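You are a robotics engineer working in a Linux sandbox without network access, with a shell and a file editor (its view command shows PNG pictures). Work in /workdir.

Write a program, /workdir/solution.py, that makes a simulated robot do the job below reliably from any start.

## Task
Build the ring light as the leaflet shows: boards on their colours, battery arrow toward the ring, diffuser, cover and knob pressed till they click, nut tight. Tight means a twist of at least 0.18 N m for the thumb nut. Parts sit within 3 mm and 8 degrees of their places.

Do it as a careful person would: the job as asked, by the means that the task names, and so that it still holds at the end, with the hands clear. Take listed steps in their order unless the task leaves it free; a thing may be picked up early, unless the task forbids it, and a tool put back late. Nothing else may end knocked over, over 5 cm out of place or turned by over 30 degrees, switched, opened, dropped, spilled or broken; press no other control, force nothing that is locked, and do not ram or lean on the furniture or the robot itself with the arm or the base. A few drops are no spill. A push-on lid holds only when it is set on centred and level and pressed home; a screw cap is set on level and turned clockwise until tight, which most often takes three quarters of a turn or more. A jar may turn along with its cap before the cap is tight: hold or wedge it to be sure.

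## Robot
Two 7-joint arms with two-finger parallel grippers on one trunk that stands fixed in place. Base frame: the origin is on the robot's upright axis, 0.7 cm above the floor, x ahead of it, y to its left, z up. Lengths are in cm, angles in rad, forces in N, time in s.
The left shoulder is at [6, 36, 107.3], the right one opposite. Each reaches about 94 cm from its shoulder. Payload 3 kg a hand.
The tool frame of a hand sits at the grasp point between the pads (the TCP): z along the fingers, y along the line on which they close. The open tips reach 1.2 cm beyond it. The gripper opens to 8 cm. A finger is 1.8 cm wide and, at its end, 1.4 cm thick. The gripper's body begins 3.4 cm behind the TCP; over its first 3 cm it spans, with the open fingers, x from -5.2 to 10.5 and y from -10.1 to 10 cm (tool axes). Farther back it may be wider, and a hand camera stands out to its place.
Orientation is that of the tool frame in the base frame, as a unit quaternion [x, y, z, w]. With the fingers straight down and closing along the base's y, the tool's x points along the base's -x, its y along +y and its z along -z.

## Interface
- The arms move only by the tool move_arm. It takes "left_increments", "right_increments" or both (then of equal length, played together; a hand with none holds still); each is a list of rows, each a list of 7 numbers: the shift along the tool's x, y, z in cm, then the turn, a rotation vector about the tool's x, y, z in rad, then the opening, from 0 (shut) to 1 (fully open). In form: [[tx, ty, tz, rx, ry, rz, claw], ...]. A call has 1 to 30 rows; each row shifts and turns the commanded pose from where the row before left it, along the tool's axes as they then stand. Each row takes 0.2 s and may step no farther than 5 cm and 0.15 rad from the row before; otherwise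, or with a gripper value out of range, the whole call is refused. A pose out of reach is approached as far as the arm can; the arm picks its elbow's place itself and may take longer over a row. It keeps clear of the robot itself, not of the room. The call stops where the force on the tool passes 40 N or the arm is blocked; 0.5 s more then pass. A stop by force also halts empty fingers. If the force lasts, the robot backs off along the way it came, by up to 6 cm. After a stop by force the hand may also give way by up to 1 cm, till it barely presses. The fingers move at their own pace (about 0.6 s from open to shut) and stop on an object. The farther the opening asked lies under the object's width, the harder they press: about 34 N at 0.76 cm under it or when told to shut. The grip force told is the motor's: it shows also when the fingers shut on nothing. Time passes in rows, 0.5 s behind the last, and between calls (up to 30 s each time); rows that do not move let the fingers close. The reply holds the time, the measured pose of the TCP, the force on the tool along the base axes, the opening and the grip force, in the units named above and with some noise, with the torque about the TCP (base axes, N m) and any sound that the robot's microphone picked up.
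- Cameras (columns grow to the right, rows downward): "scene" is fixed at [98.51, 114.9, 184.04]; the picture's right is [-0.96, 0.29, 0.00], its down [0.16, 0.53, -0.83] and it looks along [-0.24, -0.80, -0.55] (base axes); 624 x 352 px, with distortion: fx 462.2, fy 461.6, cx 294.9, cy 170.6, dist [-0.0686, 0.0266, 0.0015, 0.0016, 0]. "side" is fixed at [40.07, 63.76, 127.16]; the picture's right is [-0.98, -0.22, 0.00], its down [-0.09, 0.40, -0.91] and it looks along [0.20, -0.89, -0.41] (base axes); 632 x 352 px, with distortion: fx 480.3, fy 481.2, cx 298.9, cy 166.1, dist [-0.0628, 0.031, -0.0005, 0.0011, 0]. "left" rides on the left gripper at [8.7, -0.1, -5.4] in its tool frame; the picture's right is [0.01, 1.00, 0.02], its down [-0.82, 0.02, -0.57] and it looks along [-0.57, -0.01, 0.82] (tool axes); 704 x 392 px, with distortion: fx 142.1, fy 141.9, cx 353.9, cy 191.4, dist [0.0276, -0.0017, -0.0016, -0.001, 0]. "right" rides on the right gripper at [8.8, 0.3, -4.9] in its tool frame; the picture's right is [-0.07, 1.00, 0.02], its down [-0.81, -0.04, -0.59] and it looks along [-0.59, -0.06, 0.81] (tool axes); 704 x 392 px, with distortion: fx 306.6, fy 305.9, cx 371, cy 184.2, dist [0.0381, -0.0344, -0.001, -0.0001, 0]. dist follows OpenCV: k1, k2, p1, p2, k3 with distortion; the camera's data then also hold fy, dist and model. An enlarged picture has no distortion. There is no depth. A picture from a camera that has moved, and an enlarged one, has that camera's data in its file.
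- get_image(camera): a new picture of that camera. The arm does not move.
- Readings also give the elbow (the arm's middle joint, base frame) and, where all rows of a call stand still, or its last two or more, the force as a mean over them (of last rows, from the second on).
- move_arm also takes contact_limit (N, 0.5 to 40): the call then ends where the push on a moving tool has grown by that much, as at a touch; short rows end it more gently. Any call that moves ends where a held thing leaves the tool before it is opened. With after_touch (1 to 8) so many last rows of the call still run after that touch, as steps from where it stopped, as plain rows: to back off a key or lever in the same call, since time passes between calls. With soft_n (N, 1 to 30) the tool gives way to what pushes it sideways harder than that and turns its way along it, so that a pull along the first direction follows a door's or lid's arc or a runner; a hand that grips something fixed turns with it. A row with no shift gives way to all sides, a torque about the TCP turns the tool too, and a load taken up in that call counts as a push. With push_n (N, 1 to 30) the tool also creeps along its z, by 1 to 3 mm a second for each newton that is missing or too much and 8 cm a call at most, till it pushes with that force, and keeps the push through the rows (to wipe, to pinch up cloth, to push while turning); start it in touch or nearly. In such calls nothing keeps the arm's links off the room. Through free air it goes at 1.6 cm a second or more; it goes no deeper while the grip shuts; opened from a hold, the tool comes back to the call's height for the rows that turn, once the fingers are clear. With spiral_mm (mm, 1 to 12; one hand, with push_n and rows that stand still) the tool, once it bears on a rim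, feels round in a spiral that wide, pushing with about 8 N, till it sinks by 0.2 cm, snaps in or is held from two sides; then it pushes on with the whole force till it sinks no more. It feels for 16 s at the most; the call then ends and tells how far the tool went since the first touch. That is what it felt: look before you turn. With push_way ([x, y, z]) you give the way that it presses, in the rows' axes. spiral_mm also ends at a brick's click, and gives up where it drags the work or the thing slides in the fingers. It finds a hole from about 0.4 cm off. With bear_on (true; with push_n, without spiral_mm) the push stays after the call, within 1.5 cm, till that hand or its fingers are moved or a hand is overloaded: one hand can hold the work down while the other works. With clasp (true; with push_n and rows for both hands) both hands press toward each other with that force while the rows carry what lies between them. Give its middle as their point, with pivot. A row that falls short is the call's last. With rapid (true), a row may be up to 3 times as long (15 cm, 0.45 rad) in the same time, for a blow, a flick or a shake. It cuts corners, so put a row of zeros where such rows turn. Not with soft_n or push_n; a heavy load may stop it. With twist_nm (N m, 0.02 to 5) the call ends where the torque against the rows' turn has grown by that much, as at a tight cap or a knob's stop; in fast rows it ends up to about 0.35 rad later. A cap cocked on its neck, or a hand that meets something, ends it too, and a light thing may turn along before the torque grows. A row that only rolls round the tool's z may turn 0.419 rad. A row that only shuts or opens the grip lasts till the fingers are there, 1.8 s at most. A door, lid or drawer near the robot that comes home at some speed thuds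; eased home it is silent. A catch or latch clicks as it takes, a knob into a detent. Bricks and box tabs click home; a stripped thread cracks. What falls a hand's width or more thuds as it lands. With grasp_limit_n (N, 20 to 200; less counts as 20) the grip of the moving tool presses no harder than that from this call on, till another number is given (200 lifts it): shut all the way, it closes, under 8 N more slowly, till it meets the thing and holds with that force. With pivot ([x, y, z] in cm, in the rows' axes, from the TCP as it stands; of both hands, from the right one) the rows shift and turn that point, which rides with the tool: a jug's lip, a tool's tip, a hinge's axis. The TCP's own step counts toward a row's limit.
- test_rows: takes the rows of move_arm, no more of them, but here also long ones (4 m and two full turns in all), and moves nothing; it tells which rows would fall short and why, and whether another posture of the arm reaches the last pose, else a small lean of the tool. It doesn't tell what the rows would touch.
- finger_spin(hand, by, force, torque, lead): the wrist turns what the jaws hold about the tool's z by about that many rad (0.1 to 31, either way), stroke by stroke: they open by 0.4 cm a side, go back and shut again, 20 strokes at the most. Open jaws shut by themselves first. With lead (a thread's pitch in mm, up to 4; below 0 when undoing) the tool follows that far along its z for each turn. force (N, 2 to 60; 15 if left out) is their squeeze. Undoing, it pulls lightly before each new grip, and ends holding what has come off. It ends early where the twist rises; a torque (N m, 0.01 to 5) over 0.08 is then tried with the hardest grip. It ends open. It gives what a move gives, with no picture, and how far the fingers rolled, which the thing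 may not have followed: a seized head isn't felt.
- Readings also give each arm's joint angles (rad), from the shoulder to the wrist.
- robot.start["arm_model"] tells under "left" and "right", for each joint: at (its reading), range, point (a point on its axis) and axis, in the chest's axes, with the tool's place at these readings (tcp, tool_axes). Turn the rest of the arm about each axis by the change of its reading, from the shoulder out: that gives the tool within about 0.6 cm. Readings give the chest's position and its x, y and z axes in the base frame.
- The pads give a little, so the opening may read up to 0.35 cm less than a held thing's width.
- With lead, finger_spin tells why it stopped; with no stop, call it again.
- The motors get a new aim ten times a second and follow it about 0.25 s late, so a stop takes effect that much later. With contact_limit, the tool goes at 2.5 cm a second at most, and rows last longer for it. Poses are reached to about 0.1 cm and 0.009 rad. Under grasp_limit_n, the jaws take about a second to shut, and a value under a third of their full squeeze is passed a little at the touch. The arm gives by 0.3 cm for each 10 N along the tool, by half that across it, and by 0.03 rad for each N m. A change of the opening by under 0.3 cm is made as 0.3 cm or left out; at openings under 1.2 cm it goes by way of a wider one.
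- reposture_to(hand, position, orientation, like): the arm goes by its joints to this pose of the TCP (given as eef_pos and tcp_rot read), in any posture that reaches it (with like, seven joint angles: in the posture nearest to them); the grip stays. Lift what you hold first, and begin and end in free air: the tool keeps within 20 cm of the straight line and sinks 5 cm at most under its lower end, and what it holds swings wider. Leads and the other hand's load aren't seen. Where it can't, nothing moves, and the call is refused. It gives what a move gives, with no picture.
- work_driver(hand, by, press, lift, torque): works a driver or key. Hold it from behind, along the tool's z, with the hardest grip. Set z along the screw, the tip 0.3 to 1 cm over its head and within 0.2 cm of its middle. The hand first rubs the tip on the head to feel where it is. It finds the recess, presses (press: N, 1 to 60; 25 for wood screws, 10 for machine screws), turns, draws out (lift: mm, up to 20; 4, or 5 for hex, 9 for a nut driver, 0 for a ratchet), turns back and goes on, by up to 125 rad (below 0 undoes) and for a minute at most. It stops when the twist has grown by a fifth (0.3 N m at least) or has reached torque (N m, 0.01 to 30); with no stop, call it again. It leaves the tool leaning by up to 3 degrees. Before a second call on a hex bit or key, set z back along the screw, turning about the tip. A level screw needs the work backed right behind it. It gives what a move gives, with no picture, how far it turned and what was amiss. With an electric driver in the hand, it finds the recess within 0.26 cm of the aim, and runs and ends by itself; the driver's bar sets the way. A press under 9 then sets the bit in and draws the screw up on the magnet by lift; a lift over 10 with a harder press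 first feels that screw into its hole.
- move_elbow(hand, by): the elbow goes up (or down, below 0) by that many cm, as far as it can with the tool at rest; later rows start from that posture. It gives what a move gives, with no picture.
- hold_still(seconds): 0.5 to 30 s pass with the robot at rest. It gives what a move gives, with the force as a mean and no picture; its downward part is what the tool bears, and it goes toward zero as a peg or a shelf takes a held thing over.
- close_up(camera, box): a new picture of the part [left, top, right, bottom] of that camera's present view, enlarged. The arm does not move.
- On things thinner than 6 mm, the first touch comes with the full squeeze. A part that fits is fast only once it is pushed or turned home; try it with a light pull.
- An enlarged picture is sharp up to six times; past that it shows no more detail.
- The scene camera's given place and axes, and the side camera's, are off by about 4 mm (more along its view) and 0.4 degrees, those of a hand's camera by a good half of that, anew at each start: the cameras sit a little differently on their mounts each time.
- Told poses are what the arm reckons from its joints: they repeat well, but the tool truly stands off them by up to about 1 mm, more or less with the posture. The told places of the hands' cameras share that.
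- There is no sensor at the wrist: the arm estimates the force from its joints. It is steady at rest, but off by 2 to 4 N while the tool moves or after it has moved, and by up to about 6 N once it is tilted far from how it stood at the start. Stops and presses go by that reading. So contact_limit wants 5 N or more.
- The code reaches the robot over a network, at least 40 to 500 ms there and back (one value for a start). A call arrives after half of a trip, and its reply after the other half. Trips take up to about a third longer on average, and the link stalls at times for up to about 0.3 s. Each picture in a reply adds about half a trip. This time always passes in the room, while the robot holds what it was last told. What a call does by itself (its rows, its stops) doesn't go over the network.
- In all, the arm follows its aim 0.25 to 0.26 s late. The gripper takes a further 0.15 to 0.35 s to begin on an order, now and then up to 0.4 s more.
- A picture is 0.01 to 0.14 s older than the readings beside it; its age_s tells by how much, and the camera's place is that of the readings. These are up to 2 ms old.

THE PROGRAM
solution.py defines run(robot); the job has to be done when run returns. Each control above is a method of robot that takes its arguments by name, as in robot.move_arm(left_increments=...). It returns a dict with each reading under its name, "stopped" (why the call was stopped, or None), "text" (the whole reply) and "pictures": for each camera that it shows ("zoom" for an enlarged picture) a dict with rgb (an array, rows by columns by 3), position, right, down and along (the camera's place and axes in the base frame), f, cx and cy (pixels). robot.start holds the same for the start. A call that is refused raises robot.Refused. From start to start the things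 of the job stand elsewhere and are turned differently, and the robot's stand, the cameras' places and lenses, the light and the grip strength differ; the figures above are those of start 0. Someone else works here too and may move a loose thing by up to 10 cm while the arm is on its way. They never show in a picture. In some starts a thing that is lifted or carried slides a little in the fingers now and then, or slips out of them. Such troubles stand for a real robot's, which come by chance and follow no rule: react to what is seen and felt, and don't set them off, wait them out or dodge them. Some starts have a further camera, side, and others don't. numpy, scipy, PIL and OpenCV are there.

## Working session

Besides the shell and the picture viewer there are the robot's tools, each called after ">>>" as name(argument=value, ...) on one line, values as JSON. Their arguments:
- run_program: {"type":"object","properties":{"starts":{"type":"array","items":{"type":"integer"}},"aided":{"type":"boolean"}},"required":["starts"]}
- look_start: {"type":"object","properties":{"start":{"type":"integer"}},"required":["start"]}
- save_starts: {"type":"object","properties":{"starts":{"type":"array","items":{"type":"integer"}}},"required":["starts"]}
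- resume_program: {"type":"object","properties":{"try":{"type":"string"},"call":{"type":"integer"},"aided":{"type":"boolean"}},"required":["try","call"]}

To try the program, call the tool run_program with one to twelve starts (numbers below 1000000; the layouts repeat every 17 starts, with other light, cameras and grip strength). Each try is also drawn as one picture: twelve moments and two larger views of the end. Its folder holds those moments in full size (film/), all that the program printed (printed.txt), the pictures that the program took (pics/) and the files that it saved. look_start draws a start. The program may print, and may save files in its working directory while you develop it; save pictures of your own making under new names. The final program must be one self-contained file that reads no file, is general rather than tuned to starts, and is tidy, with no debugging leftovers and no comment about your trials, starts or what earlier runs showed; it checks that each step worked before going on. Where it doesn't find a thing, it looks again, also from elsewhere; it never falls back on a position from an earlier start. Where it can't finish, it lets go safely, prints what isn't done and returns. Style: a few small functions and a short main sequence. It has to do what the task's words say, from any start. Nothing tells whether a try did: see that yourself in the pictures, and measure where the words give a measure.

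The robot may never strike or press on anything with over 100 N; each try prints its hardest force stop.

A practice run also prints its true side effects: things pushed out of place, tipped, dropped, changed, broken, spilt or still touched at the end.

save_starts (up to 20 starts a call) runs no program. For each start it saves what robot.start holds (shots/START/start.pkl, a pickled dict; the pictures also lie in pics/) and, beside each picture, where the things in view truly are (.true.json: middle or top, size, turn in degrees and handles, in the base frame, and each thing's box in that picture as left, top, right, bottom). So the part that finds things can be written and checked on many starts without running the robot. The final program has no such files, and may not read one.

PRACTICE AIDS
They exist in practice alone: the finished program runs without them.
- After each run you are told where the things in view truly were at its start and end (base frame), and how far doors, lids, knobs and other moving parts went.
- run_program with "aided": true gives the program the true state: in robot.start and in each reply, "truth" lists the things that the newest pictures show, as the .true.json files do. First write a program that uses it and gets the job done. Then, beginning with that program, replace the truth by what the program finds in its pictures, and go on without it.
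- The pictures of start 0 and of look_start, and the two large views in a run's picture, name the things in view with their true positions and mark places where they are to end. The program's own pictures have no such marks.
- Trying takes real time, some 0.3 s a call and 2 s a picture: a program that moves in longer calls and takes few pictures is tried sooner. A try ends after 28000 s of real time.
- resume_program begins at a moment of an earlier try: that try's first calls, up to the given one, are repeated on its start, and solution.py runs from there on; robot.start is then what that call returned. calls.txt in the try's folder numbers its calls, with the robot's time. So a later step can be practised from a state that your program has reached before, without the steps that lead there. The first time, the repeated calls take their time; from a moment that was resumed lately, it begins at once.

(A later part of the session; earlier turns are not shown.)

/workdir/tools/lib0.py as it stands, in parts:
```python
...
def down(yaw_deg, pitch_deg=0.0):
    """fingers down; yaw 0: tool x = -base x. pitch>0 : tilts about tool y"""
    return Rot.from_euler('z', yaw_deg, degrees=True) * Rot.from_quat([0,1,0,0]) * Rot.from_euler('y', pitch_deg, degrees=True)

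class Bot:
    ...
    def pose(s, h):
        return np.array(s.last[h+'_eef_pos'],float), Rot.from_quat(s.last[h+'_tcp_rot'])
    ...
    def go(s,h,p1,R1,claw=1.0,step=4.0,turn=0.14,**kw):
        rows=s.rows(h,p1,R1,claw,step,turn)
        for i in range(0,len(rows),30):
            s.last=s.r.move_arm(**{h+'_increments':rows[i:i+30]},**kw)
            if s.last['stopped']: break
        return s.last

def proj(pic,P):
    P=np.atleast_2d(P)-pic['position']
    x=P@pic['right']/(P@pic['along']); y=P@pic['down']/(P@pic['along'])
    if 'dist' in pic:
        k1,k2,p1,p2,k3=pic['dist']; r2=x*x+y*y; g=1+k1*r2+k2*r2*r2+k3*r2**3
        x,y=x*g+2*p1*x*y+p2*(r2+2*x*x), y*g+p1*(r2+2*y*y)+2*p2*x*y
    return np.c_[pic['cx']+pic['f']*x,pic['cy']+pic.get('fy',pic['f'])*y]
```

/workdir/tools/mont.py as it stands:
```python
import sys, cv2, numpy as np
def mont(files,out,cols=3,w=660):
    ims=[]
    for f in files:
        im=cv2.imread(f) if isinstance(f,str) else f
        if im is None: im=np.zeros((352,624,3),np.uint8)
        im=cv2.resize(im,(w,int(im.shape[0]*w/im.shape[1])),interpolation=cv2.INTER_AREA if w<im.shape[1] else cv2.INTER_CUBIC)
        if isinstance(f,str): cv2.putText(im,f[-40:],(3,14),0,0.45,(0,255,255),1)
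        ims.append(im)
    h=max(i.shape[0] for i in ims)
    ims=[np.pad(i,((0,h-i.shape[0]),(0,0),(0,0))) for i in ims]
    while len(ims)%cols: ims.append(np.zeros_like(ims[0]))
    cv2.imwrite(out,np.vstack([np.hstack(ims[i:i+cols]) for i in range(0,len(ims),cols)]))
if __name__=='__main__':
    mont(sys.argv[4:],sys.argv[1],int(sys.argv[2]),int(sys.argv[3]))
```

```bash
cd /workdir; ls runs runs/002_start7 runs/002_start7/*/; cat runs/002_start7/calls.txt; head -c 9000 runs/002_start7/printed.txt | cut -c1-900
```

```text
runs:
002_start7

runs/002_start7:
calls.txt
film
film.png
pics
printed.txt
solution.py

runs/002_start7/film/:
00_0s.png
01_0s.png
02_0s.png
03_6s.png
04_6s.png
05_6s.png
06_6s.png
07_6s.png
08_6s.png
09_7s.png
10_7s.png
11_7s.png

runs/002_start7/pics/:
000_left.json
000_left.png
000_right.json
000_right.png
000_scene.json
000_scene.png
000_side.json
000_side.png
001_zoom.json
001_zoom.png
005_right.json
005_right.png
006_zoom.json
006_zoom.png
007_zoom.json
007_zoom.png
008_zoom.json
008_zoom.png
009_zoom.json
009_zoom.png
010_zoom.json
010_zoom.png
011_zoom.json
011_zoom.png
1 0.1 s close_up
2 2.3 s move_arm
3 6.4 s move_arm
4 6.4 s get_image
5 6.5 s close_up
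6 6.6 s close_up
7 6.7 s close_up
8 6.8 s close_up
9 6.9 s close_up
10 7.0 s close_up
dict_keys(['stopped', 'text', 'time', 'left_eef_pos', 'left_tcp_rot', 'left_ft_force', 'left_moment', 'left_gripper_width', 'left_grip_force', 'left_joint angles', 'left_elbow', 'right_eef_pos', 'right_tcp_rot', 'right_ft_force', 'right_moment', 'right_gripper_width', 'right_grip_force', 'right_joint angles', 'right_elbow', 'chest position', 'chest axes', 'truth', 'pictures', 'arm_model'])
[{'name': 'ring light housing', 'centre': [75.3, -18.4, 77.9], 'size': [35.9, 22.5, 3.4], 'yaw': -84.0, 'tilt': 0, 'foot_top_z': [76.2, 79.7]}, {'name': 'yellow light board', 'centre': [69.0, -47.8, 77.1], 'size': [14.4, 5.0, 1.8], 'yaw': 76.0, 'tilt': 0, 'foot_top_z': [76.2, 78.0]}, {'name': 'blue light board', 'centre': [59.2, -49.2, 77.1], 'size': [14.4, 5.0, 1.8], 'yaw': -99.0, 'tilt': 0, 'foot_top_z': [76.2, 78.0]}, {'name': 'yellow light board', 'centre': [83.9, -51.3, 77.1], 'size': [14.4, 5.0, 1.8], 'yaw': 117.0, 'tilt': 0, 'foot_top_z': [76.2, 78.0]}, {'name': 'blue light board', 'centre': [76.2, -52.6, 77.1], 'size': [14.4, 5.0, 1.8], 'yaw': -95.0, 'tilt': 0, 'foot_top_z': [76.2, 78.0]}, {'name': 'battery pack', 'centre': [64.8, -33.8, 77.3], 'size': [6.4, 3.8, 2.2], 'yaw': -88.0, 'tilt': 0, 'foot_top_z': [76.2, 78.4]}, {'name': 'phone cradle', 'centre': [62.9, 0.0, 78.3], 'siz
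['Refused', 'start']
2.03 times; it has an f, cx and cy of its own
{'position': array([ 15.66, -75.99, 174.09]), 'right': array([ 0.7231, -0.6907,  0.    ]), 'down': array([-0.5305, -0.5555, -0.6403]), 'along': array([ 0.4423,  0.463 , -0.7681]), 'f': 903.6, 'cx': 153.7, 'cy': 309.7, 'age_s': 0.034, 'rgb': (350, 624, 3)} dict_keys(['zoom'])
time: 2.3
left_eef_pos: [49.94, 24.99, 109.94]
left_tcp_rot: [0.0, 1.0, -0.002, 0.001]
left_ft_force: [1.6, -0.5, -1.1]
left_moment: [0.05, 0.09, -0.04]
left_gripper_width: 7.99
left_grip_force: 0.0
left_joint angles: [0.251, -0.309, -0.007, 2.33, 0.0, 1.117, 0.244]
left_elbow: [4.29, 36.5, 139.91]
right_eef_pos: [26.69, -72.59, 103.51]
right_tcp_rot: [0.001, 1.0, 0.0, 0.0]
right_ft_force: [0.6, 0.4, -1.3]
right_moment: [0.1, 0.1, 0.01]
right_gripper_width: 7.99
right_grip_force: 0.1
right_joint angles: [-1.061, -0.344, 0.005, 2.534, 0.002, 0.951, -1.058]
right_elbow: [4.59, -33.51, 139.79]
left joints allow a turn about the tool's z of: [4.014, -1.92]
chest position: [0.04, -0.02, 107.31]
chest axes: [[1.0, 0.0001, -0.0003], [-0.0001, 1.0, 0.0001], [0.0003, -0.0001, 1.0]] dict_keys([])
time: 6.4
left_eef_pos: [50.0, 25.01, 109.99]
left_tcp_rot: [0.0, 1.0, 0.0, 0.001]
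left_ft_force: [0.0, -0.1, -0.5]
left_moment: [-0.02, -0.02, -0.08]
left_gripper_width: 7.99
left_grip_force: 0.1
left_joint angles: [0.251, -0.307, -0.007, 2.327, -0.002, 1.121, 0.246]
left_elbow: [4.4, 36.51, 139.89]
right_eef_pos: [65.98, -18.93, 108.0]
right_tcp_rot: [0.001, 0.976, 0.001, 0.216]
right_ft_force: [-1.8, 1.5, 0.9]
right_moment: [0.09, 0.01, -0.01]
right_gripper_width: 7.99
right_grip_force: 0.0
right_joint angles: [-0.829, 0.115, 1.136, 2.117, -0.407, 0.592, 0.581]
right_elbow: [16.31, -36.11, 138.29]
right joints allow a turn about the tool's z of: [1.571, -4.712]
chest position: [0.03, -0.02, 107.31]
chest axes: [[1.0, 0.0001, -0.0001], [-0.0001, 1.0, 0.0001], [0.0001, -0.0001, 1.0]] dict_keys([])
taken
[[226.89067433 107.03962372]
 [488.35757478 121.39618765]
 [215.01278167 284.722755  ]
 [475.774491   305.99247178]]
[np.float64(210.01278167488863), np.float64(102.0396237152891), np.float64(356.6851782285872), np.float64(178.35723973826722)] {'position': array([ 55.57, -18.41, 108.77]), 'right': array([ 0.0049,  0.997 , -0.0775]), 'down': array([0.4465, 0.0672, 0.8923]), 'along': array([ 0.8948, -0.039 , -0.4448]), 'f': 1358.2, 'cx': 634.4, 'cy': 489.4, 'age_s': 0.041, 'rgb': (390, 704, 3)}
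[np.float64(210.01278167488863), np.float64(168.35723973826722), np.float64(356.6851782285872), np.float64(244.67485576124534)] {'position': array([ 55.58, -18.43, 108.76]), 'right': array([ 0.0048,  0.997 , -0.0775]), 'down': array([0.4465, 0.0671, 0.8922]), 'along': array([ 0.8948, -0.0388, -0.4449]), 'f': 1356.9, 'cx': 634.5, 'cy': 170.7, 'age_s': 0.041, 'rgb': (390, 704, 3)}
[np.float64(210.01278167488863), np.float64(234.67485576124534), np.float64(356.6851782285872), np.float64(310.9924717842235)] {'position': array([ 55.57, -18.44, 108.77]), 'right': array([ 0.0048,  0.997 , -0.0774]), 'down': array([0.4464, 0.0671, 0.8923]), 'along': array([ 0.8949, -0.0388, -0.4447]), 'f': 1358.2, 'cx': 634.4, 'cy': -147.3, 'age_s': 0.031, 'rgb': (390, 704, 3)}
[np.float64(346.6851782285872), np.float64(102.0396237152891), np.float64(493.3575747822857), np.float64(178.35723973826722)] {'position': array([ 55.57, -18.44, 108.76]), 'right': array([ 0.0047,  0.997 , -0.0775]), 'down': array([0.4464, 0.0672, 0.8923]), 'along': array([ 0.8949, -0.0388, -0.4447]), 'f': 1352.6, 'cx': -20.7, 'cy': 488.2, 'age_s': 0.032, 'rgb': (390, 704, 3)}
[np.float64(346.6851782285872), np.float64(168.35723973826722), np.float64(493.3575747822857), np.float64(244.67485576124534)] {'position': array([ 55.57, -18.44, 108.76]), 'right': array([ 0.0047,  0.997 , -0.0775]), 'down': array([0.4464, 0.0672, 0.8923]), 'along': array([ 0.8949, -0.0388, -0.4447]), 'f': 1352.6, 'cx': -20.7, 'cy': 170.8, 'age_s': 0.022, 'rgb': (390, 704, 3)}
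[np.float64(346.6851782285872), np.float64(234.67485576124534), np.float64(493.3575747822857), np.float64(310.9924717842235)] {'position': array([ 55.57, -18.45, 108.76]), 'right': array([ 0.0047,  0.997 , -0.0775]), 'down': array([0.4463, 0.0672, 0.8923]), 'along': array([ 0.8949, -0.0388, -0.4447]), 'f': 1354.0, 'cx': -20.7, 'cy': -146.2, 'age_s': 0.045, 'rgb': (390, 704, 3)}
```

View /workdir/runs/002_start7/film.png

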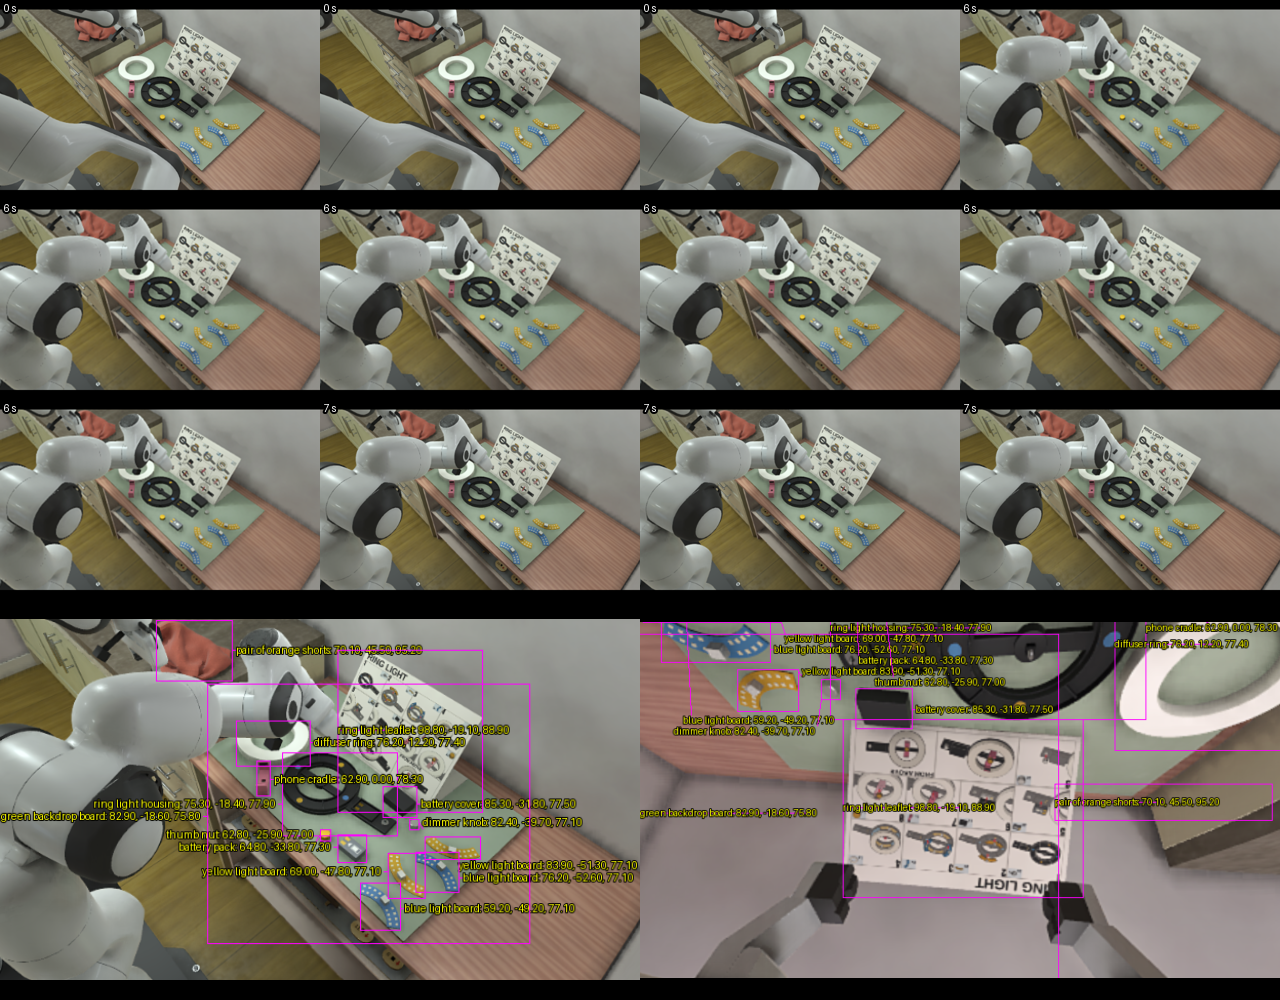

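```bash
cd /workdir; python3 -c "
import cv2,numpy as np
p='runs/002_start7/pics/%03d_zoom.png'
im=np.hstack([np.vstack([cv2.imread(p%i) for i in (6,7,8)]),np.vstack([cv2.imread(p%i) for i in (9,10,11)])])
cv2.imwrite('out/leaf.png',im[::-1,::-1])
"
```

```text
(no output)
```

View /workdir/out/leaf.png

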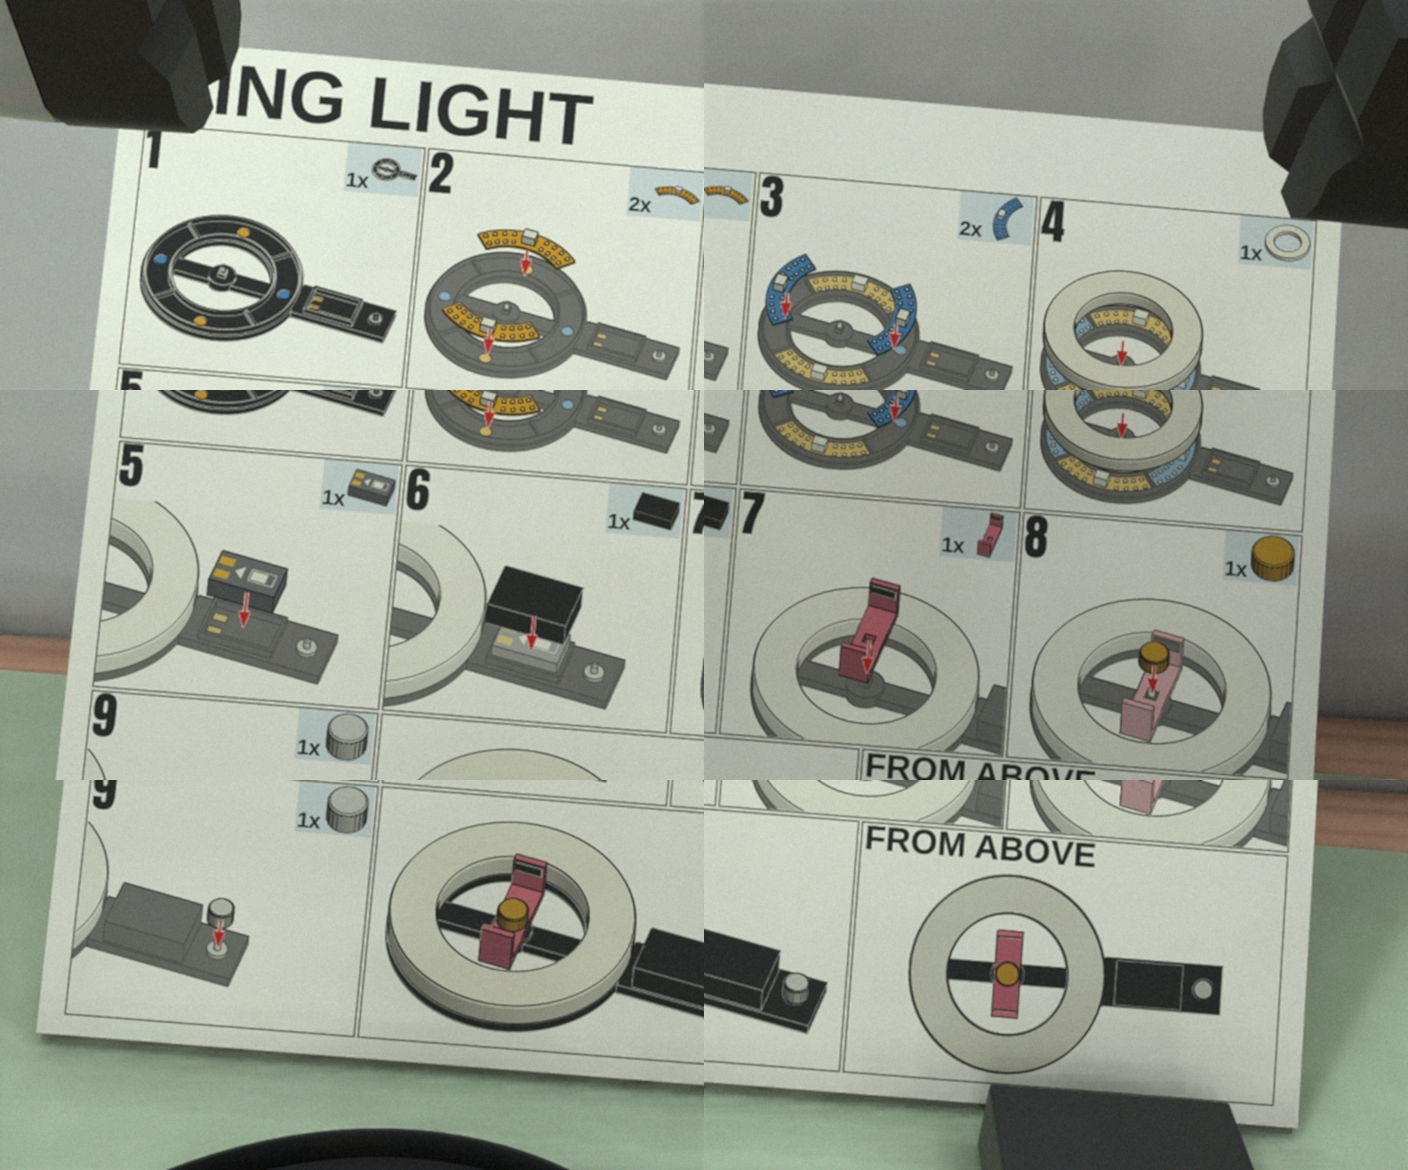

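```bash
cd /workdir; cat >> tools/lib0.py <<'E'

def cam_in_tool(st,h):
    p=np.array(st[h+'_eef_pos']);R=Rot.from_quat(st[h+'_tcp_rot']);c=st['pictures'][h]
    return dict(c, position=R.inv().apply(c['position']-p), right=R.inv().apply(c['right']), down=R.inv().apply(c['down']), along=R.inv().apply(c['along']))
def cam_now(b,h):
    c=cam_in_tool(b.r.start,h);p,R=b.pose(h)
    return dict(c, position=p+R.apply(c['position']), right=R.apply(c['right']), down=R.apply(c['down']), along=R.apply(c['along']))
def zoom(b,h,P,rad):
    c=cam_now(b,h);P=np.array(P,float)
    uv=proj(c,P)[0]; d=(P-c['position'])@c['along']; hh=c['f']*rad/d
    box=[uv[0]-hh*1.796,uv[1]-hh,uv[0]+hh*1.796,uv[1]+hh]
    r=b.r.close_up(camera=h,box=[int(round(x)) for x in box])
    print(np.round(box),r['text'],r['pictures']['zoom']['f'])
    return r['pictures']['zoom']
def aim(b,h,P,dist,yaw,pitch,claw=1.0,off=12):
    """camera at dist from P; P is 'off' degrees above the picture's centre"""
    c=cam_in_tool(b.r.start,h);R=down(yaw,pitch)
    o=np.radians(off)
    ray=R.apply(c['along']*np.cos(o)-c['down']*np.sin(o))
    p=np.array(P)-ray*dist-R.apply(c['position'])
    r=b.go(h,p,R,claw)
    b.last=b.r.hold_still(seconds=0.5)
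    print('aim',p.round(1),b.pose(h)[0],r['stopped'])
E
cat tools/lib0.py > solution.py; cat >> solution.py <<'E'

def run(robot):
    b=Bot(robot)
    T={t['name']:t for t in robot.start['truth']}
    H=T['ring light housing']; a=np.radians(H['yaw']); u=np.array([np.cos(a),np.sin(a),0]); v=np.array([-u[1],u[0],0])
    C=np.array(H['centre'])-u*(H['size'][0]-H['size'][1])/2; C[2]=H['foot_top_z'][0]+1
    b.go('left',[45,35,112],down(0))
    h='right'
    b.go(h,[55,-35,105],down(0))
    for pitch in (23,-25):
        aim(b,h,C,30,0,pitch); zoom(b,h,C,12.5); zoom(b,h,C,3.6)
        aim(b,h,C,19,0,pitch); zoom(b,h,C+[0,0,.5],2.3)
        aim(b,h,C-v*9,19,0,pitch); zoom(b,h,C-v*9,4.5); zoom(b,h,C-v*7+u*6,2.5)
        aim(b,h,C+u*15.5,19,0,pitch); zoom(b,h,C+u*15.5,3.2)
        aim(b,h,C+u*22.5,19,0,pitch); zoom(b,h,C+u*22.5,2.3)
        for t in robot.start['truth']:
            if t['name'] in ('battery pack','phone cradle','thumb nut','dimmer knob','battery cover') or t is robot.start['truth'][1] or t is robot.start['truth'][2]:
                aim(b,h,t['centre'],20 if pitch<0 or t['centre'][0]<80 else 26,0,pitch if t['centre'][0]<80 else min(pitch,10)); print(t['name']); zoom(b,h,t['centre'],max(2.4,max(t['size'])*(0.55 if 'board' not in t['name'] else 0.33)))
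    b.go(h,[55,-35,105],down(0))
    robot.get_image(camera='right')
    zoom(b,h,b.pose(h)[0],3.3)
    b.go(h,[55,-35,105],down(0),0.0);b.go(h,[55,-35,105],down(0),0.0)
    robot.get_image(camera='right')
    zoom(b,h,b.pose(h)[0],2)
E
```

```text
(no output)
```

>>> run_program(starts=[7], aided=true)

```text
start 7: the program crashed; ended at 84 s after 81 calls; force stops 0; side effects: none; picture: runs/003_start7/film.png
truly, at the start (base frame, cm): ring light housing middle [75.3, -18.4, 77.9], turned -84.0 degrees; yellow light board middle [69.0, -47.8, 77.1], turned 76.0 degrees; blue light board middle [59.2, -49.2, 77.1], turned -99.0 degrees; yellow light board middle [83.9, -51.3, 77.1], turned 117.0 degrees; blue light board middle [76.2, -52.6, 77.1], turned -95.0 degrees; battery pack middle [64.8, -33.8, 77.3], turned -88.0 degrees; phone cradle middle [62.9, 0.0, 78.3], turned -42.0 degrees; battery cover middle [85.3, -31.8, 77.5], turned 88.0 degrees; diffuser ring middle [76.2, 12.2, 77.4], turned -132.0 degrees; thumb nut middle [62.8, -25.9, 77.0], turned 167.0 degrees; dimmer knob middle [82.4, -39.7, 77.1], turned 146.0 degrees; green backdrop board middle [82.9, -18.6, 75.8], turned -92.0 degrees; ring light leaflet middle [98.8, -19.1, 88.9], turned -92.0 degrees; pair of orange shorts middle [70.1, 45.5, 95.2], its own corners (two of the hem, then the upper outer ends) [[65.9, 46.5, 92.0], [66.3, 34.6, 92.0], [77.2, 33.6, 92.3], [79.7, 47.7, 92.1]], the middle of its top edge [72.3, 37.8, 92.0], 18% lying open
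truly, at the end (base frame, cm): ring light housing middle [75.3, -18.4, 77.9], turned -84.0 degrees; yellow light board middle [69.0, -47.8, 77.1], turned 76.0 degrees; blue light board middle [59.2, -49.2, 77.1], turned -99.0 degrees; yellow light board middle [83.9, -51.3, 77.1], turned 117.0 degrees; blue light board middle [76.2, -52.6, 77.1], turned -95.0 degrees; battery pack middle [64.8, -33.8, 77.3], turned -88.0 degrees; phone cradle middle [62.9, 0.0, 78.3], turned -42.0 degrees; battery cover middle [85.3, -31.8, 77.5], turned 88.0 degrees; diffuser ring middle [76.2, 12.2, 77.4], turned -132.0 degrees; thumb nut middle [62.8, -25.9, 77.0], turned 167.0 degrees; dimmer knob middle [82.4, -39.7, 77.1], turned 146.0 degrees; pair of orange shorts middle [70.1, 45.5, 95.2], its own corners (two of the hem, then the upper outer ends) [[65.9, 46.5, 92.0], [66.3, 34.6, 92.0], [77.2, 33.6, 92.3], [79.7, 47.7, 92.1]], the middle of its top edge [72.3, 37.8, 92.0], 18% lying open; green backdrop board middle [82.9, -18.6, 75.8], turned -92.0 degrees
50 times; it has an f, cx and cy of its own 2085.6
aim [ 61.5 -10.7  95.1] [ 61.43 -10.67  95.14] None
[129.  23. 553. 260.] 1.68 times; it has an f, cx and cy of its own 466.6
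[280. 108. 402. 176.] 5.80 times; it has an f, cx and cy of its own 1612.3
aim [ 70.1 -11.2  88.3] [ 70.21 -11.23  88.32] None
[278. 111. 404. 181.] 5.61 times; it has an f, cx and cy of its own 1559.8
aim [ 61.2 -12.2  88.3] [ 61.23 -12.07  88.15] None
[219.  75. 462. 210.] 2.93 times; it has an f, cx and cy of its own 814.8
[204. 126. 323. 192.] 5.94 times; it has an f, cx and cy of its own 1652.2
aim [ 71.7 -26.6  88.3] [ 71.66 -26.67  88.29] None
[257.  94. 428. 190.] 4.11 times; it has an f, cx and cy of its own 1143.7
aim [ 72.5 -33.6  88.3] [ 72.44 -33.59  88.31] None
[280. 106. 403. 175.] 5.73 times; it has an f, cx and cy of its own 1593.5
aim [ 63.7 -47.2  88.8] [ 63.74 -47.23  88.82] None
yellow light board
[221.  73. 464. 208.] 2.93 times; it has an f, cx and cy of its own 814.8
aim [ 53.9 -48.6  88.8] [ 53.97 -48.65  88.79] None
blue light board
[220.  74. 463. 209.] 2.93 times; it has an f, cx and cy of its own 814.8
aim [ 59.5 -33.2  89. ] [ 59.52 -33.24  88.94] None
battery pack
[252.  92. 432. 192.] 3.94 times; it has an f, cx and cy of its own 1094.9
aim [57.6  0.6 90. ] [57.67  0.44 90.08] None
phone cradle
[206.  64. 481. 217.] 2.59 times; it has an f, cx and cy of its own 720.6
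aim [ 80.  -31.2  89.2] [ 79.94 -31.03  89.12] None
battery cover
[232.  83. 445. 202.] 3.32 times; it has an f, cx and cy of its own 924.1
aim [ 57.5 -25.3  88.7] [ 57.62 -25.34  88.65] None
thumb nut
[279. 107. 403. 175.] 5.70 times; it has an f, cx and cy of its own 1584.6
aim [ 77.1 -39.1  88.8] [ 77.06 -39.23  88.85] None
dimmer knob
[283. 108. 405. 176.] 5.79 times; it has an f, cx and cy of its own 1610.3
Traceback (most recent call last):
  File "solution.py", line 79, in run
    zoom(b,h,b.pose(h)[0],3.3)
    ~~~~^^^^^^^^^^^^^^^^^^^^^^
  File "solution.py", line 47, in zoom
    r=b.r.close_up(camera=h,box=[int(round(x)) for x in box])
Refused: 412 is not a number from 0 to 392
```

```bash
cd /workdir; F=($(ls runs/003_start7/pics/*zoom.png)); echo ${#F[@]}; python3 tools/mont.py out/a.png 2 704 ${F[0]} ${F[14]} ${F[2]} ${F[16]} ${F[3]} ${F[17]} ${F[4]} ${F[18]}; python3 tools/mont.py out/b.png 2 704 ${F[5]} ${F[19]} ${F[6]} ${F[20]} ${F[7]} ${F[21]} ${F[8]} ${F[22]};  python3 tools/mont.py out/c.png 2 704 ${F[9]} ${F[23]} ${F[10]} ${F[24]} ${F[11]} ${F[25]} ${F[12]} ${F[26]} ${F[13]} ${F[27]}
```

```text
28
```

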